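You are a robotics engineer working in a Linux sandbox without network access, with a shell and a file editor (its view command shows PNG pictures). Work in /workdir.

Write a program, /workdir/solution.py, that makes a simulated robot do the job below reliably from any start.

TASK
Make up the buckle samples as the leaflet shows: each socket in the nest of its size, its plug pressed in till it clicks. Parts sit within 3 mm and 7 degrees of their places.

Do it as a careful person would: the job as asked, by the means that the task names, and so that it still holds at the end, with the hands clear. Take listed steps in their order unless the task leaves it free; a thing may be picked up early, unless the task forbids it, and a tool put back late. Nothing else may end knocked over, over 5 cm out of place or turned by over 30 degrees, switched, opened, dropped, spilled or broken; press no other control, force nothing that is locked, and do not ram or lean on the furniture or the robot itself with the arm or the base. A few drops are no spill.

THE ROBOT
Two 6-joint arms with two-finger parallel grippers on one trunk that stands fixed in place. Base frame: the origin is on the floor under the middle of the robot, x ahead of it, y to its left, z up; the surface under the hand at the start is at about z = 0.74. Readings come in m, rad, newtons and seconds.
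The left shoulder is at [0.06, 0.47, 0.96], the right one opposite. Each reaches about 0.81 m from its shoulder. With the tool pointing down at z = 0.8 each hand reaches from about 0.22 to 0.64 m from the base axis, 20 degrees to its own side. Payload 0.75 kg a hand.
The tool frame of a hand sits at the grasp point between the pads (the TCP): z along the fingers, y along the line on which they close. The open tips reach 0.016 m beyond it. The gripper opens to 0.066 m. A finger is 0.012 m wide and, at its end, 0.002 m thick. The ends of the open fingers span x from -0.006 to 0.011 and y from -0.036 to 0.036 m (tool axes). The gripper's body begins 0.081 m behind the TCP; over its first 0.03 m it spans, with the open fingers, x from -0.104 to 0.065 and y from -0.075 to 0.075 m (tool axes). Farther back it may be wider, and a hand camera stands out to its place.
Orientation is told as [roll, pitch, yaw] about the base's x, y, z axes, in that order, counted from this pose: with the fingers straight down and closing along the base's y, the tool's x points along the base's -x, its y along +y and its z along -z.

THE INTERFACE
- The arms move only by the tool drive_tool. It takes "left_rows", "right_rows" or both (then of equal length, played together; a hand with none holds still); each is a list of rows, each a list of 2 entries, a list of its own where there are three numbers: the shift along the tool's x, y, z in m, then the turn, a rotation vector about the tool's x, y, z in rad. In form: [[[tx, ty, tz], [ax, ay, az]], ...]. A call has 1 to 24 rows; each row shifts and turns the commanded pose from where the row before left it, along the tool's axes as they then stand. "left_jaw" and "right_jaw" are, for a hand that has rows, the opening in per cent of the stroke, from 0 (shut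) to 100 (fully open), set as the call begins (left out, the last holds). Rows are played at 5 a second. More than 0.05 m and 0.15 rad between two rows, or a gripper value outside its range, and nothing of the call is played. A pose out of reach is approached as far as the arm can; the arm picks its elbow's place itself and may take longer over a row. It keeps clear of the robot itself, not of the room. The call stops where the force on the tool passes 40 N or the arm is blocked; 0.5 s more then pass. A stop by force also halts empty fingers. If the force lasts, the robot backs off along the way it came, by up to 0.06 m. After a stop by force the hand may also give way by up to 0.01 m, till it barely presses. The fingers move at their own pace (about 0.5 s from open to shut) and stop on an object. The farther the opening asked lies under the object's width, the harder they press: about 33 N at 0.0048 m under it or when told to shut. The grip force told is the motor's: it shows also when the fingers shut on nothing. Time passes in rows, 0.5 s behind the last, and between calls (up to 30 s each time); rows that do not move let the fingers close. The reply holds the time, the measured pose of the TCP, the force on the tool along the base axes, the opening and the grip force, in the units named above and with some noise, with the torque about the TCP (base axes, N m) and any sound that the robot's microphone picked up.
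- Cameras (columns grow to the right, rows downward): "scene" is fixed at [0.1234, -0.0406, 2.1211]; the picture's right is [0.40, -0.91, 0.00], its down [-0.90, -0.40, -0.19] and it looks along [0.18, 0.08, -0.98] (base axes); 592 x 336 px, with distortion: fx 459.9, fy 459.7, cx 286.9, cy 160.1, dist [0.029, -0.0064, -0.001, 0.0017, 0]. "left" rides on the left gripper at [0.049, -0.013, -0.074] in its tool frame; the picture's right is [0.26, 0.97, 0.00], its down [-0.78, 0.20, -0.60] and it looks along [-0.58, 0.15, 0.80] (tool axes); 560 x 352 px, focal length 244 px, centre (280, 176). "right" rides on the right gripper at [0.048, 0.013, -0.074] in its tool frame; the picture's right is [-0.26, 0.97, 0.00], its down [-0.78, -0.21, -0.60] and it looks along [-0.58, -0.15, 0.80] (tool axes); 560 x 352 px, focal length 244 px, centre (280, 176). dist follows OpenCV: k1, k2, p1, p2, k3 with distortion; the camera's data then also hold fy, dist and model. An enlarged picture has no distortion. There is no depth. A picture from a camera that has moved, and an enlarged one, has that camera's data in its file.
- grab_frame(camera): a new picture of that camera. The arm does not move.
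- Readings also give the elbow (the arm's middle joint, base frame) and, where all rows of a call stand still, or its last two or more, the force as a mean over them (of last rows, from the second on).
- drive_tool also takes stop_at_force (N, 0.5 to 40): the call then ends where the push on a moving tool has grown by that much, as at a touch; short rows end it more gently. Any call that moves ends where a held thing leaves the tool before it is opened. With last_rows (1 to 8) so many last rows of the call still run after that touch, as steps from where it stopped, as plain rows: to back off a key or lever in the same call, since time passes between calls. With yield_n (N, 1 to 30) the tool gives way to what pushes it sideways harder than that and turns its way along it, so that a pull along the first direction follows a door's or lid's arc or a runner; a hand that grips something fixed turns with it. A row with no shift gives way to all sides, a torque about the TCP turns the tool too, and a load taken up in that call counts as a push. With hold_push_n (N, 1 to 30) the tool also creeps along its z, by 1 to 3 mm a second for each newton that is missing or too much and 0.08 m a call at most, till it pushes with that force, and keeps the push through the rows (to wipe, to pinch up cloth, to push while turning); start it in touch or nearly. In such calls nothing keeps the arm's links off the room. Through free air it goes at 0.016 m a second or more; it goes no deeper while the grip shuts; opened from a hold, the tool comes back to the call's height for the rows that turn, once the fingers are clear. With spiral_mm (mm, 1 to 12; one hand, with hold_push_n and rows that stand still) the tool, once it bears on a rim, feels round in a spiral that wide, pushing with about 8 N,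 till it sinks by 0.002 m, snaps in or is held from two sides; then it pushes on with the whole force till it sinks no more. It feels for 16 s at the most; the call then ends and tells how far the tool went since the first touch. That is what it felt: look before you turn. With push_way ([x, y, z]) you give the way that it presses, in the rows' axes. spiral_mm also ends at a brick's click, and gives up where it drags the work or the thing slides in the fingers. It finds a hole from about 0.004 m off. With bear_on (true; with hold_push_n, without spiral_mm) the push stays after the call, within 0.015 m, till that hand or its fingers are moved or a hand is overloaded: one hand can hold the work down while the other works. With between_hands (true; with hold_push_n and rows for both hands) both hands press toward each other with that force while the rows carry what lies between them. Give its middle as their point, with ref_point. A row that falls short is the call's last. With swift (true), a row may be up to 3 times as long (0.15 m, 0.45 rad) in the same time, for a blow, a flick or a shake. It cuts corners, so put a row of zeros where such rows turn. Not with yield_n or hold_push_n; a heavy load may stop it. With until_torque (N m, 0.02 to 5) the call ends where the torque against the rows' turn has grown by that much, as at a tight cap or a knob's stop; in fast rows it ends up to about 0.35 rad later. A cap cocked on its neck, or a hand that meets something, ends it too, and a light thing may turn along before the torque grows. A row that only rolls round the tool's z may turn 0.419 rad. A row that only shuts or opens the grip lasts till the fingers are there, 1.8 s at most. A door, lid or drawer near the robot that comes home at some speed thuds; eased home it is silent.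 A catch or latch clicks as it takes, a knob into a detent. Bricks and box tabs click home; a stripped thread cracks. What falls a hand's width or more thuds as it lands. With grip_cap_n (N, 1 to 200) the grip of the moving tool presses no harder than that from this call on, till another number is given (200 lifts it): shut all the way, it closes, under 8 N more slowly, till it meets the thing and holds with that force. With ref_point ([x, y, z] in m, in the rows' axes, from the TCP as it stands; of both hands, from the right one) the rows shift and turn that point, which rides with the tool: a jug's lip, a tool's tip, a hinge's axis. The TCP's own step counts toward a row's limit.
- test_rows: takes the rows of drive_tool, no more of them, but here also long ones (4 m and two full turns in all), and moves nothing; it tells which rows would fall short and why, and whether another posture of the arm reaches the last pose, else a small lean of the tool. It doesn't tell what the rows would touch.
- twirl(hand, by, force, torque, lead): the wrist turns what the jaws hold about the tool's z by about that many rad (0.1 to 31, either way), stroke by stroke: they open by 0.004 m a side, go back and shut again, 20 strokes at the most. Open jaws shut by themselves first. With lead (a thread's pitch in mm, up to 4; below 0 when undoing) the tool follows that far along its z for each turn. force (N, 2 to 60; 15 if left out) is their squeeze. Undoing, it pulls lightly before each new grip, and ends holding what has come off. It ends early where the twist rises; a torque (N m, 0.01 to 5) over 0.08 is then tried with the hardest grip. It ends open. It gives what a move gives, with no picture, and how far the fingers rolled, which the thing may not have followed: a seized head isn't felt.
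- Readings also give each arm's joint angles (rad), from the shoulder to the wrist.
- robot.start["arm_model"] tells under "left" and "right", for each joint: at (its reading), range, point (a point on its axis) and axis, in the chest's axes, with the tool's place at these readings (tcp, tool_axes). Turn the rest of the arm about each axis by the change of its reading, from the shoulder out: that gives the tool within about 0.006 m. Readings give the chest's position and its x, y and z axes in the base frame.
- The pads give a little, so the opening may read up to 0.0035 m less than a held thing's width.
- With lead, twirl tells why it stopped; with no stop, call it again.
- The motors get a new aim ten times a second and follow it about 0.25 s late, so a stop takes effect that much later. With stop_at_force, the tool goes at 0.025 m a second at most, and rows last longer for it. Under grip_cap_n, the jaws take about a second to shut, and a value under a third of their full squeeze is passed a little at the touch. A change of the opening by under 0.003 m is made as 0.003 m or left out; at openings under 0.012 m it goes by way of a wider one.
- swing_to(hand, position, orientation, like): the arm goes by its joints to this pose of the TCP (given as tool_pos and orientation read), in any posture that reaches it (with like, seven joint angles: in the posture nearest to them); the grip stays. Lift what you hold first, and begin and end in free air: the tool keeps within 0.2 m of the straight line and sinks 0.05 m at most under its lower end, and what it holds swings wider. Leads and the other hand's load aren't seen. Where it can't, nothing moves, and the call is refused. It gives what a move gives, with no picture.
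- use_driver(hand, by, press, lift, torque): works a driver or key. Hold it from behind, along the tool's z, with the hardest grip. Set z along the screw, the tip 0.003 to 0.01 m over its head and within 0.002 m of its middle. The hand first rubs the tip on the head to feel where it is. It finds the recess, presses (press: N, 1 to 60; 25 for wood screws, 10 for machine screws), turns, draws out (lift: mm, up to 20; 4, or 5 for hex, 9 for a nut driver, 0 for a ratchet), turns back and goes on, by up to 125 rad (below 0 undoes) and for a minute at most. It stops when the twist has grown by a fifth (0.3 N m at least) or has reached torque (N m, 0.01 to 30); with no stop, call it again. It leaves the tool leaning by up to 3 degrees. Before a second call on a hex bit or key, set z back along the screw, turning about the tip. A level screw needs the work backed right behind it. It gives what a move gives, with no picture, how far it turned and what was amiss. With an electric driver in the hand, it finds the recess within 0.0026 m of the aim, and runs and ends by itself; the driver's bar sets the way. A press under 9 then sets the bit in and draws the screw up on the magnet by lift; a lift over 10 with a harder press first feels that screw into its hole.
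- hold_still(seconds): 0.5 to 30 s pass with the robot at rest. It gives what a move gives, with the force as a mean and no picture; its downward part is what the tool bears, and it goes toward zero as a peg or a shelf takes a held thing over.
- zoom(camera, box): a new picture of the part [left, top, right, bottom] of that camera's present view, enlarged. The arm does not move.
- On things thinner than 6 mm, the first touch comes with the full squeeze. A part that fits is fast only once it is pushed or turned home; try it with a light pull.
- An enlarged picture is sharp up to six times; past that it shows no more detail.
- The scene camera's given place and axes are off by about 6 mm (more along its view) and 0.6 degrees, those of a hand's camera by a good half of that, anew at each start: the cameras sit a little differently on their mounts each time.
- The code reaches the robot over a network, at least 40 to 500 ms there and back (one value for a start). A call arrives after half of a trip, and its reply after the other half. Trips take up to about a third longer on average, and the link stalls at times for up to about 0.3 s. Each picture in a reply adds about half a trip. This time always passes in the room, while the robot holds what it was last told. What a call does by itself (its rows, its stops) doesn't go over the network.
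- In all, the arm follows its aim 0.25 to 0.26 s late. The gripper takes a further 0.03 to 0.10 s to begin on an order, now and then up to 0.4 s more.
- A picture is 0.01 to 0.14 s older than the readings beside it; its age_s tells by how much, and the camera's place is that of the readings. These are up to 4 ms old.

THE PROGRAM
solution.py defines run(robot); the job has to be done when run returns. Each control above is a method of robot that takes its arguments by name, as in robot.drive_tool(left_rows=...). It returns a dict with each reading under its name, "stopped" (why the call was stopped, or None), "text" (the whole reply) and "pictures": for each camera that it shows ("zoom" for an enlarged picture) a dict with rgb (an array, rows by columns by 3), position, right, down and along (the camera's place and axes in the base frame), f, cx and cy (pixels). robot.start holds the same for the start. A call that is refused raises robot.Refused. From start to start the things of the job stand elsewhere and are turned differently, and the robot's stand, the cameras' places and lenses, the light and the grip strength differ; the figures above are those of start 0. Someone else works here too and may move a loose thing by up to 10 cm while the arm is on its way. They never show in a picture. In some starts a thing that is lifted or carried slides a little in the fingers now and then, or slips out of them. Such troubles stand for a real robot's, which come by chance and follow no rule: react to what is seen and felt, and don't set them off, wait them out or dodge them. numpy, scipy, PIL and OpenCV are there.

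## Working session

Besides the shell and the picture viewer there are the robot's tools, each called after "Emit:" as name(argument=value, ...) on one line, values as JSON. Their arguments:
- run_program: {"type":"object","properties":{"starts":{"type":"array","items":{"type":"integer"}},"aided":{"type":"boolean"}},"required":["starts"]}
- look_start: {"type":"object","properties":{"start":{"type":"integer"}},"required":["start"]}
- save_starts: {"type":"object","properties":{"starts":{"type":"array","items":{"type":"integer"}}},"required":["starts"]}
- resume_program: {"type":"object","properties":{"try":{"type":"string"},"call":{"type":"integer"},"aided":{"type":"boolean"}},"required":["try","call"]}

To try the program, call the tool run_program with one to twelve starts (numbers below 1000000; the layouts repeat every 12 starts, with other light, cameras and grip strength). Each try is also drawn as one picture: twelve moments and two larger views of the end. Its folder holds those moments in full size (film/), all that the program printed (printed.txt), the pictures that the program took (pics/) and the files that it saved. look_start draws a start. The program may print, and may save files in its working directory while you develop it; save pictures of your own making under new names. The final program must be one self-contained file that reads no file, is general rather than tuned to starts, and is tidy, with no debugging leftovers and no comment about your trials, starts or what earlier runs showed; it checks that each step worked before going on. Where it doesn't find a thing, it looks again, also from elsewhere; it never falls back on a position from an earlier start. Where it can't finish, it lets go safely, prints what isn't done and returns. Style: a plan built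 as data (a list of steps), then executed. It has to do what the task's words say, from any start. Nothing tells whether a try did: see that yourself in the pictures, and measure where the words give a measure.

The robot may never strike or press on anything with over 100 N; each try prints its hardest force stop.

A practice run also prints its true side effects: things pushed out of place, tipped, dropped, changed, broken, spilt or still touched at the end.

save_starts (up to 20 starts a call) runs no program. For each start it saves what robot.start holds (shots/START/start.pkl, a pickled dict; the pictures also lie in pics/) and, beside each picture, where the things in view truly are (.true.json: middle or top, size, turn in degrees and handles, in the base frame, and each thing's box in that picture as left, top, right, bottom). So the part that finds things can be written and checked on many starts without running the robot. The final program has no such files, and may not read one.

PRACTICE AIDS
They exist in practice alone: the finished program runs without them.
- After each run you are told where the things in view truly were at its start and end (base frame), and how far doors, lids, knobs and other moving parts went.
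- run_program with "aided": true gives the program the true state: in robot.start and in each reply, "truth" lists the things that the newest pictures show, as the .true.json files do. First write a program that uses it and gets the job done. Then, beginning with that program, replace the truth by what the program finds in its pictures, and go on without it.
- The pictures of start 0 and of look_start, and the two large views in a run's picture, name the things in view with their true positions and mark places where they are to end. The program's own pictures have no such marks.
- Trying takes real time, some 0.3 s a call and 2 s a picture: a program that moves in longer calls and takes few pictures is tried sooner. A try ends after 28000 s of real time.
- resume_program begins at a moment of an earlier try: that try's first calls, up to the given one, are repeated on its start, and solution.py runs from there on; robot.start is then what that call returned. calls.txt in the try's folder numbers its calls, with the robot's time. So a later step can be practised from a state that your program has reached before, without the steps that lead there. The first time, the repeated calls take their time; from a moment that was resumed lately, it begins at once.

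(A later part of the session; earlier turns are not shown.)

```bash
cd /workdir; ls -R runs/003_start1; cat runs/003_start1/printed.txt | head -5; cat runs/003_start1/calls.txt; python3 -c "
import cv2,numpy as np,glob
f=sorted(glob.glob('runs/003_start1/pics/*zoom*.png'))
ims=[cv2.imread(x) for x in f]
print([i.shape for i in ims])
cv2.imwrite('my/a.png',np.vstack([np.hstack(ims[1:3]),np.hstack(ims[3:5]),np.hstack([ims[0],ims[5]])]))
cv2.imwrite('my/b.png',np.vstack([np.hstack(ims[6:8]),np.hstack(ims[8:10])]))
"
```

```text
runs/003_start1:
calls.txt
film
film.png
pics
printed.txt
solution.py

runs/003_start1/film:
00_0s.png
01_0s.png
02_0s.png
03_0s.png
04_0s.png
05_0s.png
06_1s.png
07_1s.png
08_1s.png
09_1s.png
10_1s.png
11_1s.png

runs/003_start1/pics:
000_left.json
000_left.png
000_right.json
000_right.png
000_scene.json
000_scene.png
001_zoom.json
001_zoom.png
002_zoom.json
002_zoom.png
003_zoom.json
003_zoom.png
004_zoom.json
004_zoom.png
005_zoom.json
005_zoom.png
006_zoom.json
006_zoom.png
007_zoom.json
007_zoom.png
008_zoom.json
008_zoom.png
009_zoom.json
009_zoom.png
010_zoom.json
010_zoom.png
['Refused', 'start']
leaflet 2.40 times; it has an f, cx and cy of its own {'position': array([ 0.3267, -0.0885,  1.7481]), 'right': array([ 0.3504, -0.9366,  0.    ]), 'down': array([-0.9109, -0.3408, -0.2325]), 'along': array([ 0.2177,  0.0815, -0.9726]), 'f': 854.2, 'cx': 134.1, 'cy': 382.4, 'age_s': 0.026, 'rgb': (335, 592, 3)} ['stopped', 'text', '2.40 times; it has an f, cx and cy of its own', 'truth', 'pictures']
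leaflet1 4.82 times; it has an f, cx and cy of its own {'position': array([ 0.3267, -0.0885,  1.7481]), 'right': array([ 0.3504, -0.9366,  0.    ]), 'down': array([-0.9109, -0.3408, -0.2325]), 'along': array([ 0.2177,  0.0815, -0.9726]), 'f': 1714.7, 'cx': 209.3, 'cy': 767.6, 'age_s': 0.032, 'rgb': (335, 592, 3)} ['stopped', 'text', '4.82 times; it has an f, cx and cy of its own', 'truth', 'pictures']
leaflet2 4.80 times; it has an f, cx and cy of its own {'position': array([ 0.3267, -0.0885,  1.7481]), 'right': array([ 0.3504, -0.9366,  0.    ]), 'down': array([-0.9109, -0.3408, -0.2325]), 'along': array([ 0.2177,  0.0815, -0.9726]), 'f': 1706.3, 'cx': -241.8, 'cy': 715.5, 'age_s': 0.039, 'rgb': (335, 592, 3)} ['stopped', 'text', '4.80 times; it has an f, cx and cy of its own', 'truth', 'pictures']
leaflet3 4.80 times; it has an f, cx and cy of its own {'position': array([ 0.3267, -0.0885,  1.7481]), 'right': array([ 0.3504, -0.9366,  0.    ]), 'down': array([-0.9109, -0.3408, -0.2325]), 'along': array([ 0.2177,  0.0815, -0.9726]), 'f': 1706.3, 'cx': 209.5, 'cy': 526.8, 'age_s': 0.045, 'rgb': (335, 592, 3)} ['stopped', 'text', '4.80 times; it has an f, cx and cy of its own', 'truth', 'pictures']
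1 0.1 s zoom
2 0.2 s zoom
3 0.3 s zoom
4 0.5 s zoom
5 0.6 s zoom
6 0.8 s zoom
7 0.9 s zoom
8 1.0 s zoom
9 1.2 s zoom
10 1.3 s zoom
[(335, 592, 3), (335, 592, 3), (335, 592, 3), (335, 592, 3), (335, 592, 3), (335, 592, 3), (335, 592, 3), (335, 592, 3), (335, 592, 3), (335, 592, 3)]
```

View /workdir/my/a.png

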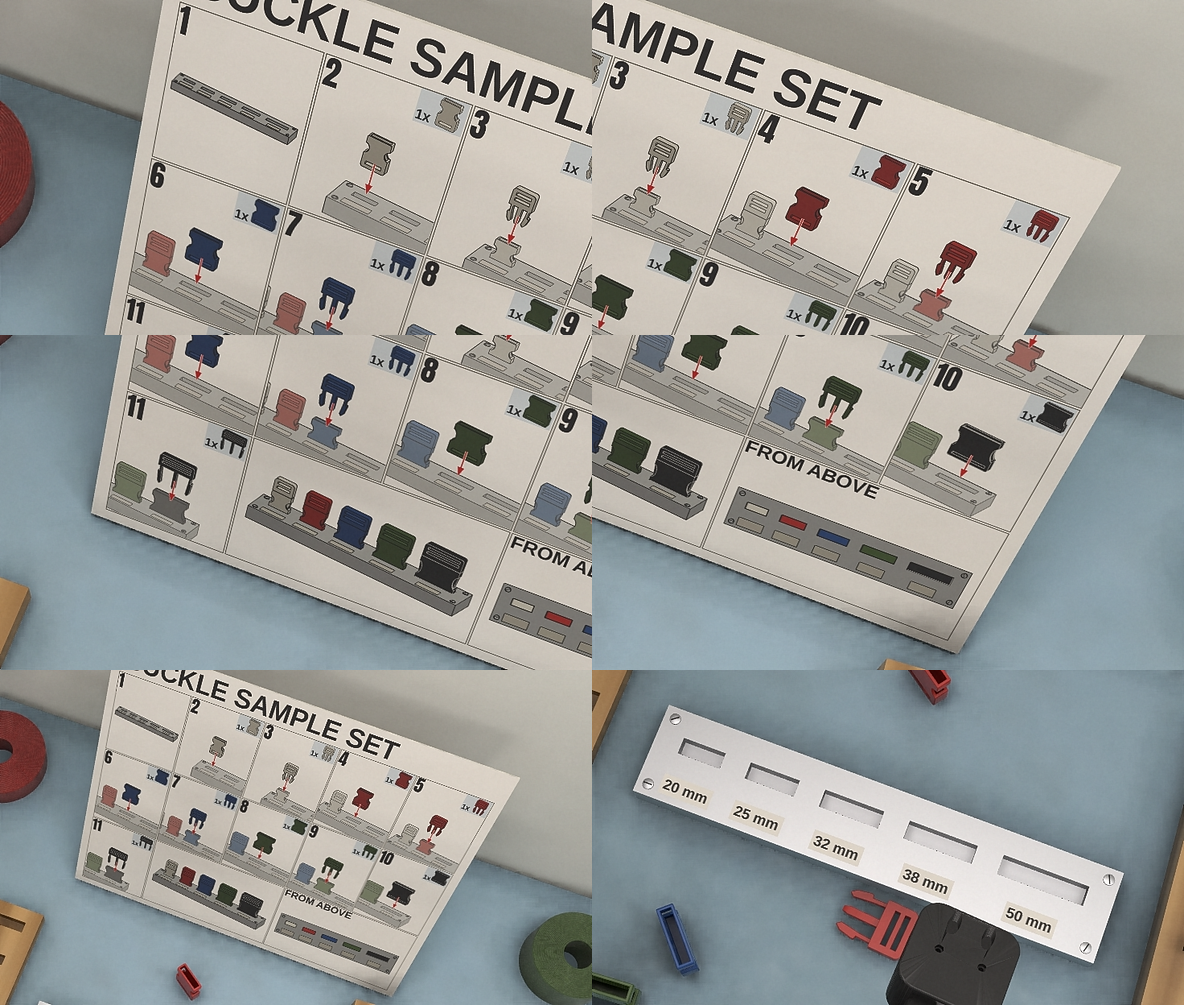

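View /workdir/my/b.png

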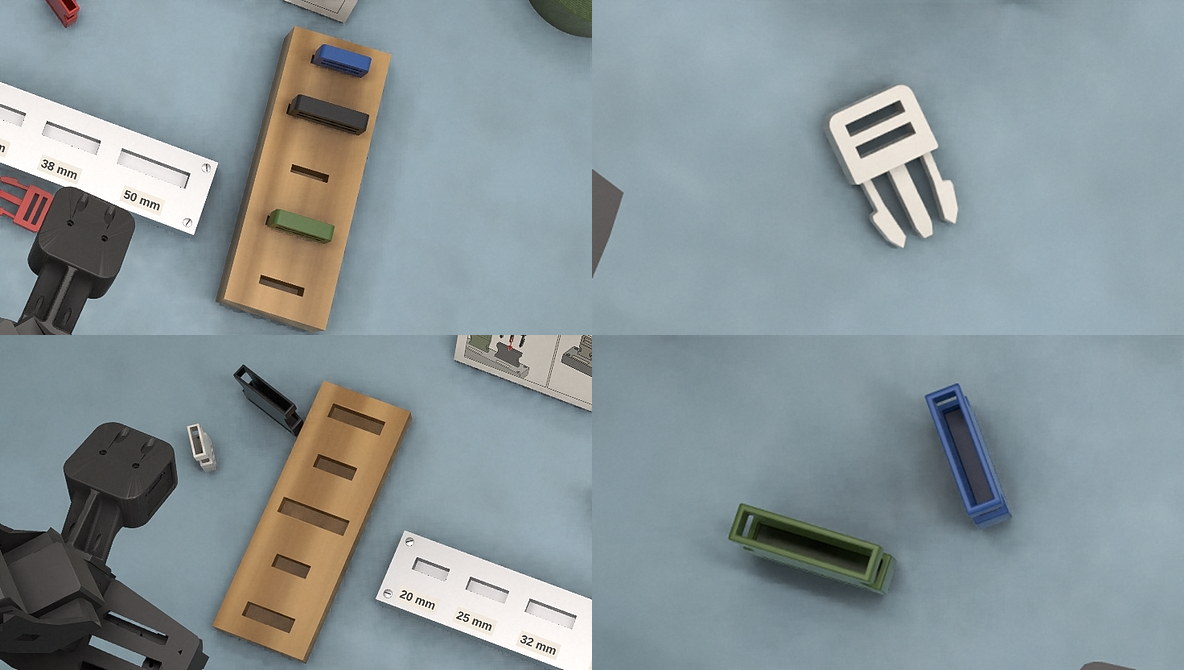

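```bash
cd /workdir; cat > solution.py <<'EOF'
import numpy as np, cv2, time, os, pickle, sys
from scipy.spatial.transform import Rotation as Rot
def run(robot):
    print(os.getcwd(), os.listdir('.'), os.path.exists('/workdir/solution.py'), os.cpu_count(), sys.version)
    def show(tag,r,t0):
        print('---',tag,'real %.1f'%(time.time()-t0), list(r.get('pictures',{}).keys()))
        print(r['text'])
    t=time.time(); r=robot.drive_tool(left_rows=[[[0,0,0],[0,0,0]]]); show('zero',r,t)
    print(list(r.keys()))
    t=time.time(); r=robot.drive_tool(left_rows=[[[0,0,0],[0,0,0]]]); show('zero',r,t)
    t=time.time(); r=robot.drive_tool(left_rows=[[[0,0,0.02],[0,0,0]]]*3); show('down 60',r,t)
    t=time.time(); r=robot.drive_tool(left_rows=[[[0,0,0],[0,0,0]]]); show('zero',r,t)
    t=time.time(); r=robot.hold_still(seconds=1); show('hold',r,t)
    t=time.time(); r=robot.drive_tool(left_rows=[[[0.001,0,0],[0,0,0]]]); show('x 1mm',r,t)
    t=time.time(); r=robot.drive_tool(left_rows=[[[0.001,0,0],[0,0,0]]]); show('x 1mm',r,t)
    t=time.time(); r=robot.drive_tool(left_rows=[[[0.001,0,0],[0,0,0]]]); show('x 1mm',r,t)
    t=time.time(); r=robot.drive_tool(left_rows=[[[0.001,0,0],[0,0,0]]]); show('x 1mm',r,t)
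    t=time.time(); r=robot.test_rows(left_rows=[[[-0.2,-0.2,0.15],[0,0,0]]]); show('test',r,t); print(r.keys())
    t=time.time(); r=robot.grab_frame(camera='left'); show('grab',r,t)
    t=time.time(); r=robot.zoom(camera='left',box=[140,88,420,264]); show('zoom',r,t)
    t=time.time(); r=robot.swing_to(hand='left',position=[0.45,0.2,0.9],orientation=[0,0,0]); show('swing',r,t)
    t=time.time(); r=robot.swing_to(hand='left',position=[0.452,0.2,0.9],orientation=[0,0,0]); show('swing',r,t)
    t=time.time(); r=robot.drive_tool(left_rows=[[[0,0,0],[0,0,0]]],left_jaw=0); show('shut',r,t)
EOF
```

```text
(no output)
```

Emit:
run_program(starts=[1])

```text
start 1: the program ran to its end; ended at 12 s after 15 calls; force stops 0; side effects: none; picture: runs/004_start1/film.png
truly, at the start (base frame, m): white buckle socket middle [0.572, 0.309, 0.76], turned 37.0 degrees; red buckle socket middle [0.651, -0.044, 0.761], turned -126.0 degrees; blue buckle socket middle [0.417, 0.047, 0.762], turned 42.0 degrees; green buckle socket middle [0.371, 0.083, 0.764], turned -86.0 degrees; black buckle socket middle [0.632, 0.269, 0.766], turned 72.0 degrees; white buckle plug middle [0.396, -0.315, 0.745], turned 134.0 degrees; red buckle plug middle [0.477, -0.071, 0.746], turned -5.0 degrees; blue buckle plug middle [0.677, -0.281, 0.778], turned -86.0 degrees; green buckle plug middle [0.533, -0.29, 0.777], turned -86.0 degrees; black buckle plug middle [0.629, -0.284, 0.774], turned -86.0 degrees; socket holder middle [0.551, 0.195, 0.748], turned -90.0 degrees; plug holder middle [0.581, -0.287, 0.758], turned -86.0 degrees
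truly, at the end (base frame, m): white buckle socket middle [0.572, 0.309, 0.76], turned 37.0 degrees; red buckle socket middle [0.651, -0.044, 0.761], turned -126.0 degrees; blue buckle socket middle [0.417, 0.047, 0.762], turned 42.0 degrees; green buckle socket middle [0.371, 0.083, 0.764], turned -86.0 degrees; black buckle socket middle [0.632, 0.269, 0.766], turned 72.0 degrees; white buckle plug middle [0.396, -0.315, 0.745], turned 134.0 degrees; red buckle plug middle [0.477, -0.071, 0.746], turned -5.0 degrees; blue buckle plug middle [0.677, -0.281, 0.778], turned -86.0 degrees; green buckle plug middle [0.533, -0.29, 0.777], turned -86.0 degrees; black buckle plug middle [0.629, -0.284, 0.774], turned -86.0 degrees; socket holder middle [0.551, 0.195, 0.748], turned -90.0 degrees; plug holder middle [0.581, -0.287, 0.758], turned -86.0 degrees; red webbing roll middle [0.856, 0.29, 0.752], turned 90.0 degrees
, 'pictures'])
--- grab real 0.5 ['left']
taken
--- zoom real 0.5 ['zoom']
2.00 times; it has an f, cx and cy of its own
--- swing real 0.4 []
time_s: 9.8
left_tool_pos: [0.4441, 0.2032, 0.8918]
left_orientation: [0.016, 0.022, 0.005]
left_ft_force: [-8.5, 5.9, -0.3]
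left_wrist_torque: [0.0, 0.08, 0.07]
left_grip_width: 0.066
left_grasp_force: 0.0
left_joint angles: [0.607, 0.485, 0.0, 1.447, 0.0, 1.237, 0.611]
left_elbow: [0.2178, 0.3601, 1.1982]
right_tool_pos: [0.3325, -0.1158, 0.9808]
right_orientation: [-0.019, 0.016, 0.005]
right_ft_force: [-2.1, -3.0, -0.1]
right_wrist_torque: [0.09, 0.04, -0.01]
right_grip_width: 0.066
right_grasp_force: 0.1
right_joint angles: [0.915, 0.337, 0.0, 1.379, 0.0, 1.452, 0.909]
right_elbow: [0.1551, -0.3471, 1.2238]
chest position: [-0.0, -0.0001, 0.9601]
chest axes: [[1.0, 0.0, 0.0], [0.0, 1.0, 0.0], [0.0, 0.0, 1.0]]
--- swing real 0.3 []
time_s: 10.6
left_tool_pos: [0.4461, 0.2018, 0.8906]
left_orientation: [0.016, 0.021, 0.002]
left_ft_force: [-9.2, 6.3, -0.3]
left_wrist_torque: [-0.05, -0.02, 0.13]
left_grip_width: 0.066
left_grasp_force: 0.0
left_joint angles: [0.607, 0.492, 0.0, 1.438, 0.0, 1.236, 0.609]
left_elbow: [0.2199, 0.3589, 1.1961]
right_tool_pos: [0.3325, -0.1158, 0.9808]
right_orientation: [-0.019, 0.016, 0.005]
right_ft_force: [-2.3, -2.8, -0.1]
right_wrist_torque: [0.1, -0.01, 0.0]
right_grip_width: 0.066
right_grasp_force: 0.1
right_joint angles: [0.915, 0.337, 0.0, 1.379, 0.0, 1.452, 0.909]
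right_elbow: [0.1551, -0.3471, 1.2238]
chest position: [-0.0, -0.0001, 0.9601]
chest axes: [[1.0, 0.0, 0.0], [0.0, 1.0, 0.0], [0.0, 0.0, 1.0]]
--- shut real 0.7 []
time_s: 11.8
left_tool_pos: [0.4465, 0.2017, 0.8909]
left_orientation: [0.014, 0.021, 0.0]
left_ft_force: [-8.2, 6.3, -1.1]
left_mean force: [-8.25, 5.08, -0.7]
left_wrist_torque: [-0.11, -0.02, 0.02]
left_grip_width: 0.0
left_grasp_force: 25.3
left_joint angles: [0.606, 0.494, 0.0, 1.435, 0.0, 1.237, 0.604]
left_elbow: [0.2199, 0.3589, 1.1961]
right_tool_pos: [0.3326, -0.1158, 0.9808]
right_orientation: [-0.019, 0.016, 0.005]
right_ft_force: [-1.3, -3.1, 0.2]
right_mean force: [-1.94, -2.27, -0.42]
right_wrist_torque: [0.04, 0.01, 0.02]
right_grip_width: 0.066
right_grasp_force: 0.1
right_joint angles: [0.915, 0.337, 0.0, 1.379, 0.0, 1.452, 0.909]
right_elbow: [0.1551, -0.3471, 1.2238]
left joints allow a turn about the tool's z of: [3.665, -2.443]
chest position: [-0.0, -0.0001, 0.9601]
chest axes: [[1.0, 0.0, 0.0], [0.0, 1.0, 0.0], [0.0, 0.0, 1.0]]
```

```bash
cd /workdir; d=$(ls -d runs/* | tail -1); grep -v "^right_\|^chest\|elbow" $d/printed.txt; ls $d/pics
```

```text
/workdir/runs/004_start1 ['.link', 'solution.py', 'printed.txt', 'pics'] True 2 3.13.15 (main, Aug  5 2026, 12:25:43) [GCC 15.3.0]
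--- zero real 0.3 []
time_s: 0.8
left_tool_pos: [0.3657, 0.2014, 1.006]
left_orientation: [0.017, 0.017, -0.003]
left_ft_force: [-1.3, 1.8, -0.7]
left_mean force: [-1.53, 1.34, -1.32]
left_wrist_torque: [-0.01, -0.09, 0.0]
left_grip_width: 0.066
left_grasp_force: 0.0
left_joint angles: [0.721, 0.187, 0.0, 1.51, 0.0, 1.47, 0.717]
left joints allow a turn about the tool's z of: [3.665, -2.269]
--- zero real 0.3 []
time_s: 1.6
left_tool_pos: [0.3658, 0.2014, 1.006]
left_orientation: [0.017, 0.017, -0.003]
left_ft_force: [-2.0, 2.1, -1.4]
left_mean force: [-2.21, 1.82, -0.94]
left_wrist_torque: [-0.01, -0.04, -0.02]
left_grip_width: 0.066
left_grasp_force: 0.0
left_joint angles: [0.721, 0.187, 0.0, 1.51, 0.0, 1.47, 0.717]
left joints allow a turn about the tool's z of: [3.665, -2.269]
--- down 60 real 0.4 []
time_s: 2.8
left_tool_pos: [0.3665, 0.2009, 0.9515]
left_orientation: [0.008, 0.009, -0.002]
left_ft_force: [1.2, -1.3, 4.1]
left_wrist_torque: [0.01, 0.06, 0.01]
left_grip_width: 0.066
left_grasp_force: 0.0
left_joint angles: [0.721, 0.22, 0.0, 1.649, 0.0, 1.285, 0.717]
left joints allow a turn about the tool's z of: [3.665, -2.269]
--- zero real 0.3 []
time_s: 3.6
left_tool_pos: [0.3668, 0.2006, 0.9507]
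left_orientation: [0.008, 0.009, -0.002]
left_ft_force: [0.0, -0.8, 3.6]
left_mean force: [0.78, -0.98, 3.45]
left_wrist_torque: [0.05, 0.12, 0.0]
left_grip_width: 0.066
left_grasp_force: 0.1
left_joint angles: [0.721, 0.222, 0.0, 1.649, 0.0, 1.283, 0.717]
left joints allow a turn about the tool's z of: [3.665, -2.269]
--- hold real 0.4 []
time_s: 5.2
left_tool_pos: [0.3667, 0.2007, 0.9503]
left_orientation: [0.008, 0.009, -0.002]
left_ft_force: [0.3, -1.2, 3.2]
left_mean force: [0.39, -0.66, 3.24]
left_wrist_torque: [0.09, 0.08, 0.0]
left_grip_width: 0.066
left_grasp_force: 0.0
left_joint angles: [0.721, 0.222, 0.0, 1.651, 0.0, 1.283, 0.717]
--- x 1mm real 0.6 []
time_s: 6.0
left_tool_pos: [0.3666, 0.2008, 0.9502]
left_orientation: [0.008, 0.009, -0.002]
left_ft_force: [1.8, -0.4, 2.6]
left_wrist_torque: [0.06, 0.07, 0.0]
left_grip_width: 0.066
left_grasp_force: 0.0
left_joint angles: [0.721, 0.222, 0.0, 1.651, 0.0, 1.283, 0.717]
left joints allow a turn about the tool's z of: [3.665, -2.269]
--- x 1mm real 0.2 []
time_s: 6.8
left_tool_pos: [0.3655, 0.2017, 0.949]
left_orientation: [0.012, 0.012, -0.002]
left_ft_force: [3.1, -1.8, 2.5]
left_wrist_torque: [0.05, 0.06, -0.02]
left_grip_width: 0.066
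left_grasp_force: 0.0
left_joint angles: [0.721, 0.222, 0.0, 1.656, 0.0, 1.281, 0.717]
left joints allow a turn about the tool's z of: [3.665, -2.269]
--- x 1mm real 0.2 []
time_s: 7.5
left_tool_pos: [0.3645, 0.2025, 0.9475]
left_orientation: [0.014, 0.016, -0.002]
left_ft_force: [5.3, -2.9, 1.8]
left_wrist_torque: [0.08, 0.06, -0.09]
left_grip_width: 0.066
left_grasp_force: 0.0
left_joint angles: [0.721, 0.222, 0.0, 1.662, 0.0, 1.281, 0.717]
left joints allow a turn about the tool's z of: [3.665, -2.269]
--- x 1mm real 0.2 []
time_s: 8.3
left_tool_pos: [0.364, 0.2022, 0.9473]
left_orientation: [0.016, 0.016, -0.004]
left_ft_force: [5.2, -4.3, 1.2]
left_wrist_torque: [0.03, 0.01, -0.06]
left_grip_width: 0.066
left_grasp_force: 0.1
left_joint angles: [0.723, 0.222, 0.0, 1.662, 0.0, 1.279, 0.719]
left joints allow a turn about the tool's z of: [3.665, -2.269]
--- test real 0.1 []
left hand would fall short: row 1 (row 1: joint 2 at its end (1 is at the shoulder); short by 0.103 m and 0.0 rad; no clear posture reaches the last pose from here)
dict_keys(['stopped', 'text', 'left hand would fall short', 'pictures'])
--- grab real 0.5 ['left']
taken
--- zoom real 0.5 ['zoom']
2.00 times; it has an f, cx and cy of its own
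--- swing real 0.4 []
time_s: 9.8
left_tool_pos: [0.4441, 0.2032, 0.8918]
left_orientation: [0.016, 0.022, 0.005]
left_ft_force: [-8.5, 5.9, -0.3]
left_wrist_torque: [0.0, 0.08, 0.07]
left_grip_width: 0.066
left_grasp_force: 0.0
left_joint angles: [0.607, 0.485, 0.0, 1.447, 0.0, 1.237, 0.611]
--- swing real 0.3 []
time_s: 10.6
left_tool_pos: [0.4461, 0.2018, 0.8906]
left_orientation: [0.016, 0.021, 0.002]
left_ft_force: [-9.2, 6.3, -0.3]
left_wrist_torque: [-0.05, -0.02, 0.13]
left_grip_width: 0.066
left_grasp_force: 0.0
left_joint angles: [0.607, 0.492, 0.0, 1.438, 0.0, 1.236, 0.609]
--- shut real 0.7 []
time_s: 11.8
left_tool_pos: [0.4465, 0.2017, 0.8909]
left_orientation: [0.014, 0.021, 0.0]
left_ft_force: [-8.2, 6.3, -1.1]
left_mean force: [-8.25, 5.08, -0.7]
left_wrist_torque: [-0.11, -0.02, 0.02]
left_grip_width: 0.0
left_grasp_force: 25.3
left_joint angles: [0.606, 0.494, 0.0, 1.435, 0.0, 1.237, 0.604]
left joints allow a turn about the tool's z of: [3.665, -2.443]
000_left.json
000_left.png
000_right.json
000_right.png
000_scene.json
000_scene.png
012_left.json
012_left.png
013_zoom.json
013_zoom.png
```

```bash
cd /workdir; python3 -c "
import pickle,numpy as np
for s in range(12):
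    d=pickle.load(open(f'shots/{s}/start.pkl','rb'))
    p=d['pictures']['scene']
    print(s,p['position'],p['along'],p['f'],p['dist'],p['rgb'].shape, d['pictures']['left']['f'],d['pictures']['right']['f'], d['left_tool_pos'],d['right_tool_pos'],d['right_orientation'], d['chest position'])
"
cat > kin.py <<'EOF'
import numpy as np
from scipy.spatial.transform import Rotation as Rot
R0=np.diag([-1.,1.,-1.])
def pose(R,p):
    T=np.eye(4); T[:3,:3]=R; T[:3,3]=p; return T
def from_reading(r,hand):
    return pose(Rot.from_euler('xyz',r[hand+'_orientation']).as_matrix()@R0, r[hand+'_tool_pos'])
def to_rpy(T):
    return Rot.from_matrix(T[:3,:3]@R0.T).as_euler('xyz')
def cam_pose(p):
    R=np.array([p['right'],p['down'],p['along']]).T
    U,_,V=np.linalg.svd(R)
    return pose(U@V,p['position'])
EOF
python3 -c "
from kin import *
import pickle
np.set_printoptions(precision=4,suppress=True)
for s in range(12):
    d=pickle.load(open(f'shots/{s}/start.pkl','rb'))
    for h in ('left','right'):
        T=from_reading(d,h); C=np.linalg.inv(T)@cam_pose(d['pictures'][h])
        m=d['arm_model'][h]; P=np.array(m['point'])
        print(s,h,C[:3,3],C[:3,2],C[:3,0], np.linalg.norm(P[3]-P[1]).round(4),np.linalg.norm(P[5]-P[3]).round(4),np.linalg.norm(m['tcp']-P[5]).round(4), np.abs(np.array(m['tool_axes']).T-T[:3,:3]).max().round(4))
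"
```

```text
0 [ 0.1234 -0.0406  2.1211] [ 0.1781  0.0789 -0.9809] 459.9 [ 0.029  -0.0064 -0.001   0.0017  0.    ] (336, 592, 3) 244.1 244.1 [0.3085, 0.1745, 1.0605] [0.3912, -0.1433, 0.9754] [-0.015, 0.016, 0.005] [0.0001, -0.0, 0.9599]
1 [ 0.3267 -0.0885  1.7481] [ 0.2177  0.0815 -0.9726] 355.4 [ 0.029  -0.0064 -0.001   0.0017  0.    ] (336, 592, 3) 244.1 244.1 [0.3661, 0.2011, 1.0059] [0.3326, -0.1156, 0.9805] [-0.017, 0.014, 0.005] [-0.0, -0.0001, 0.9601]
2 [ 0.1475 -0.3687  2.0754] [ 0.182   0.318  -0.9305] 465.2 [ 0.029  -0.0064 -0.001   0.0017  0.    ] (336, 592, 3) 244.1 244.1 [0.3872, 0.1557, 0.9767] [0.4108, -0.2008, 0.9808] [-0.012, 0.016, 0.003] [0.0001, 0.0, 0.96]
3 [ 0.2962 -0.0068  1.7778] [ 0.1509  0.0791 -0.9854] 273.2 [ 0.029  -0.0064 -0.001   0.0017  0.    ] (336, 592, 3) 244.1 244.1 [0.2732, 0.0977, 1.0705] [0.3253, -0.1372, 1.0423] [-0.016, 0.014, 0.003] [0.0, 0.0001, 0.96]
4 [ 0.1246 -0.1477  2.0936] [ 0.2081  0.1356 -0.9687] 465.2 [ 0.029  -0.0064 -0.001   0.0017  0.    ] (336, 592, 3) 244.1 244.1 [0.3421, 0.0871, 1.027] [0.305, -0.1788, 1.0837] [-0.015, 0.012, 0.005] [-0.0, -0.0, 0.9601]
5 [ 0.2995 -0.0412  1.7981] [ 0.1078  0.1667 -0.9801] 442.3 [ 0.029  -0.0064 -0.001   0.0017  0.    ] (336, 592, 3) 244.1 244.1 [0.3159, 0.1593, 1.0669] [0.3435, -0.0789, 1.0136] [-0.019, 0.01, 0.004] [-0.0001, 0.0, 0.9599]
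6 [0.1774 0.1283 1.6993] [ 0.2703 -0.1237 -0.9548] 323.7 [ 0.029  -0.0064 -0.001   0.0017  0.    ] (336, 592, 3) 244.1 244.1 [0.418, 0.2163, 0.9808] [0.3785, -0.174, 0.9771] [-0.014, 0.016, 0.005] [-0.0001, -0.0002, 0.96]
7 [0.2174 0.1718 1.7686] [ 0.2466 -0.0905 -0.9649] 389.5 [ 0.029  -0.0064 -0.001   0.0017  0.    ] (336, 592, 3) 244.1 244.1 [0.3483, 0.231, 1.0407] [0.3835, -0.1635, 0.9534] [-0.016, 0.014, 0.003] [-0.0, -0.0002, 0.9598]
8 [ 0.1454 -0.0132  1.979 ] [ 0.1868 -0.0899 -0.9783] 359.6 [ 0.029  -0.0064 -0.001   0.0017  0.    ] (336, 592, 3) 244.1 244.1 [0.3575, 0.3144, 1.0139] [0.3809, -0.6397, 1.0457] [0.012, 0.024, -0.004] [0.0, 0.0, 0.96]
9 [ 0.2902 -0.3636  1.7392] [ 0.1318  0.3943 -0.9095] 395.4 [ 0.029  -0.0064 -0.001   0.0017  0.    ] (336, 592, 3) 244.1 244.1 [0.3178, 0.1549, 1.0323] [0.3386, -0.0973, 0.9752] [-0.017, 0.014, 0.005] [0.0, -0.0, 0.9599]
10 [0.3251 0.0491 1.6954] [ 0.1337 -0.1918 -0.9723] 387.9 [ 0.029  -0.0064 -0.001   0.0017  0.    ] (336, 592, 3) 244.1 244.1 [0.2837, 0.0576, 1.0484] [0.4141, -0.3749, 1.0151] [-0.005, 0.019, 0.002] [-0.0, 0.0, 0.9599]
11 [ 0.2726 -0.283   1.7608] [ 0.1081  0.307  -0.9456] 399.4 [ 0.029  -0.0064 -0.001   0.0017  0.    ] (336, 592, 3) 244.1 244.1 [0.333, 0.1174, 1.0046] [0.4059, -0.2093, 0.9756] [-0.012, 0.018, 0.005] [-0.0001, 0.0, 0.9598]
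0 left [ 0.0478 -0.0125 -0.0739] [-0.5762  0.1541  0.8026] [ 0.2566  0.9665 -0.0014] 0.3059 0.3 0.1998 0.0011
0 right [ 0.0487  0.0127 -0.074 ] [-0.576  -0.1529  0.803 ] [-0.256   0.9667  0.0004] 0.3058 0.3001 0.1997 0.0006
1 left [ 0.0494 -0.0132 -0.0739] [-0.5771  0.1538  0.8021] [ 0.2568  0.9665 -0.0006] 0.3058 0.3 0.1998 0.0005
1 right [ 0.0486  0.0131 -0.074 ] [-0.5772 -0.1522  0.8023] [-0.2551  0.9669 -0.0002] 0.3058 0.3 0.1998 0.0005
2 left [ 0.0478 -0.0123 -0.0739] [-0.5778  0.153   0.8017] [0.256  0.9667 0.0001] 0.3059 0.3 0.1997 0.0001
2 right [ 0.0493  0.0127 -0.0736] [-0.5786 -0.1531  0.8011] [-0.2553  0.9669  0.0003] 0.3058 0.3 0.1997 0.0009
3 left [ 0.0496 -0.0132 -0.0738] [-0.5754  0.1524  0.8035] [ 0.2551  0.9669 -0.0007] 0.3058 0.3 0.1998 0.0012
3 right [ 0.0485  0.0132 -0.0739] [-0.576  -0.1533  0.8029] [-0.2566  0.9665  0.0005] 0.3058 0.3 0.1997 0.0003
4 left [ 0.0483 -0.0121 -0.0741] [-0.5764  0.152   0.8029] [0.2572 0.9664 0.0017] 0.3059 0.3 0.1998 0.0004
4 right [ 0.0485  0.0125 -0.0735] [-0.5764 -0.153   0.8027] [-0.2541  0.9672  0.0018] 0.3059 0.3 0.1997 0.0008
5 left [ 0.0476 -0.0133 -0.074 ] [-0.5762  0.153   0.8029] [0.2567 0.9665 0.0001] 0.3059 0.3 0.1997 0.0005
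5 right [ 0.0489  0.013  -0.0738] [-0.5755 -0.1531  0.8033] [-0.2552  0.9669  0.0015] 0.3058 0.3 0.1998 0.0009
6 left [ 0.0481 -0.0134 -0.074 ] [-0.5767  0.1532  0.8025] [0.258  0.9661 0.001 ] 0.3059 0.3001 0.1997 0.0005
6 right [ 0.0488  0.0127 -0.0739] [-0.577  -0.1529  0.8023] [-0.2546  0.967   0.0011] 0.3058 0.2999 0.1997 0.0005
7 left [ 0.0473 -0.0134 -0.0738] [-0.5759  0.1542  0.8029] [ 0.2581  0.9661 -0.0005] 0.3059 0.3 0.1997 0.0014
7 right [ 0.0491  0.0128 -0.0736] [-0.5771 -0.1512  0.8026] [-0.2549  0.967  -0.0011] 0.3058 0.3001 0.1997 0.0009
8 left [ 0.0494 -0.0122 -0.0738] [-0.5772  0.1536  0.802 ] [ 0.2569  0.9664 -0.0002] 0.3059 0.2999 0.1997 0.0009
8 right [ 0.0483  0.0128 -0.0739] [-0.5767 -0.1516  0.8028] [-0.2547  0.967  -0.0003] 0.3058 0.3 0.1998 0.0008
9 left [ 0.048  -0.0134 -0.0741] [-0.5757  0.1532  0.8032] [ 0.2563  0.9666 -0.0007] 0.3058 0.3001 0.1998 0.0009
9 right [ 0.0487  0.013  -0.0739] [-0.5757 -0.1541  0.803 ] [-0.2566  0.9665  0.0015] 0.3059 0.3 0.1997 0.0011
10 left [ 0.0478 -0.0124 -0.0742] [-0.5767  0.1527  0.8025] [0.2565 0.9666 0.0004] 0.3059 0.3 0.1998 0.0007
10 right [ 0.0483  0.0127 -0.0741] [-0.5771 -0.1533  0.8022] [-0.2559  0.9667  0.0007] 0.3059 0.3 0.1997 0.0006
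11 left [ 0.0495 -0.0127 -0.0737] [-0.5762  0.1534  0.8028] [ 0.256   0.9667 -0.0009] 0.3059 0.3 0.1998 0.0005
11 right [ 0.0483  0.0133 -0.0738] [-0.5768 -0.1535  0.8023] [-0.2567  0.9665  0.0004] 0.3058 0.3 0.1997 0.001
```

```bash
cd /workdir; cat >> kin.py <<'EOF'
SIDE={'left':-1.0,'right':1.0}
L1,L2,L3,BEND=0.30585,0.3,0.19976,0.1959
LO=np.array([-3.054,-1.815,0.035,-3.054,-1.832,-3.054]); HI=np.array([3.054,1.2217,3.106,3.054,2.199,3.054])
def rz(a):
    c,s=np.cos(a),np.sin(a); return np.array([[c,-s,0],[s,c,0],[0,0,1.]])
def ry(a):
    c,s=np.cos(a),np.sin(a); return np.array([[c,0,s],[0,1.,0],[-s,0,c]])
def rx(a):
    c,s=np.cos(a),np.sin(a); return np.array([[1.,0,0],[0,c,-s],[0,s,c]])
def shoulder(hand): return np.array([0.06,-0.47*SIDE[hand],0.96])
def canon(hand,j):
    s=SIDE[hand]; return np.array([s*j[0],j[1],j[3],s*j[4],j[5],s*j[6]])
def uncanon(hand,q):
    s=SIDE[hand]; return [float(v) for v in (s*q[0],q[1],0,q[2],s*q[3],q[4],s*q[5])]
def fk(hand,q):
    A=rz(q[0]); 
    W=shoulder(hand)+A@np.array([L1*np.sin(q[1]+BEND)+L2*np.sin(q[1]+q[2]),0,L1*np.cos(q[1]+BEND)+L2*np.cos(q[1]+q[2])])
    R=A@ry(q[1]+q[2])@rz(q[3])@ry(q[4])@rz(q[5])
    return pose(R,W+L3*R[:,2])
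def ik(hand,T):
    W=T[:3,3]-L3*T[:3,2]-shoulder(hand)
    r=np.hypot(W[0],W[1]); d=np.linalg.norm(W)
    c=(d*d-L1*L1-L2*L2)/(2*L1*L2)
    if abs(c)>1: return None
    e=np.arccos(c)
    up=np.arctan2(r,W[2])-np.arctan2(L2*np.sin(e),L1+L2*np.cos(e))
    q=[np.arctan2(W[1],W[0]),up-BEND,e+BEND]
    M=(rz(q[0])@ry(q[1]+q[2])).T@T[:3,:3]
    q+= [np.arctan2(M[1,2],M[0,2]),np.arccos(np.clip(M[2,2],-1,1)),np.arctan2(M[2,1],-M[2,0])]
    return np.array(q)
EOF
python3 -c "
from kin import *
import pickle
np.set_printoptions(precision=4,suppress=True)
for s in range(0,12,3):
    d=pickle.load(open(f'shots/{s}/start.pkl','rb'))
    for h in ('left','right'):
        m=d['arm_model'][h]; q=canon(h,m['at']); T=fk(h,q)
        P=np.array(m['point']); e=P[3]-P[1]
        print(s,h,(T[:3,3]-m['tcp']-[0,0,0.96])*1000,np.abs(np.array(m['tool_axes']).T-T[:3,:3]).max().round(4), np.arccos(e[2]/np.linalg.norm(e))-q[1], ik(h,from_reading(d,h))-q)
for q in ([-1.57,-0.5,2.0,0,1.64,0],[-1.57,-0.3,2.0,0,1.44,0]):
  T=fk('left',np.array(q)); print(T[:3,3],to_rpy(T))
"
cat > build.sh <<'EOF'
#!/bin/bash
# usage: build.sh exp.py  -> solution.py that imports dev modules
( echo "import sys; sys.path.insert(0,'/workdir')"; cat $1 ) > solution.py
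EOF
chmod +x build.sh
cat > e1.py <<'EOF'
from kin import *
import pickle, cv2
def run(robot):
    out={'start':robot.start,'z':[]}
    for h in ('left','right'):
        q=np.array([SIDE[h]*1.57,-0.5,2.0,0,1.64,0]); T=fk(h,q)
        r=robot.swing_to(hand=h,position=T[:3,3].tolist(),orientation=to_rpy(T).tolist(),like=uncanon(h,q))
    r=robot.grab_frame(camera='scene'); out['scene']=r['pictures']['scene']; out['truth']=r.get('truth')
    p=out['scene']; C=np.linalg.inv(cam_pose(p))
    def px(X):
        Y=C[:3,:3]@X+C[:3,3]; return np.array([p['cx']+p['f']*Y[0]/Y[2],p['cy']+p['f']*Y[1]/Y[2]]),Y[2]
    pts=np.array([px(np.array([x,y,0.76]))[0] for x in (0.25,0.72) for y in (-0.42,0.52)])
    lo=np.maximum(pts.min(0),0); hi=np.minimum(pts.max(0),[592,336])
    w=592/4; h=336/4
    nx=int(np.ceil((hi[0]-lo[0]-w)/(w*0.8)))+1; ny=int(np.ceil((hi[1]-lo[1]-h)/(h*0.7)))+1
    for x in np.linspace(lo[0],hi[0]-w,nx):
        for y in np.linspace(lo[1],hi[1]-h,ny):
            r=robot.zoom(camera='scene',box=[int(x),int(y),int(x+w),int(y+h)])
            out['z'].append(r['pictures']['zoom'])
    pickle.dump(out,open('data.pkl','wb'))
EOF
./build.sh e1.py
```

```text
0 left [-0.0909  0.001  -0.0088] 0.0009 0.1958765894991022 [ 0.0006 -0.0004  0.0001 -0.0004 -0.0009 -0.0002]
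0 right [-0.0347 -0.0293  0.0004] 0.0008 0.19595330334195143 [-0.0001 -0.0003  0.0011 -0.0003 -0.0013  0.0002]
3 left [-0.1109 -0.0267 -0.0891] 0.0009 0.1959605295939354 [-0.0002 -0.0005  0.0001  0.0015 -0.0008 -0.0012]
3 right [-0.0632  0.0048 -0.022 ] 0.0009 0.1959192335704227 [ 0.0003  0.0001 -0.0003 -0.0005 -0.0003  0.0014]
6 left [-0.1163 -0.0307 -0.008 ] 0.0008 0.19583320288742445 [ 0.0004 -0.001   0.0015  0.0006 -0.0011 -0.0001]
6 right [-0.0957 -0.0373  0.0062] 0.0008 0.19612593937703016 [ 0.0002 -0.      0.0003 -0.0002 -0.0013  0.0007]
9 left [-0.0527  0.0647 -0.0194] 0.0009 0.1960670727234742 [-0.0007 -0.0013  0.0021  0.0007 -0.0024 -0.001 ]
9 right [-0.0782 -0.024  -0.0689] 0.001 0.19587794826563393 [-0.     -0.0013  0.0019 -0.0005 -0.0023  0.0005]
[0.0602 0.262  1.0733] [ 0.     -0.0016 -1.57  ]
[0.0602 0.204  1.0258] [ 0.     -0.0016 -1.57  ]
```

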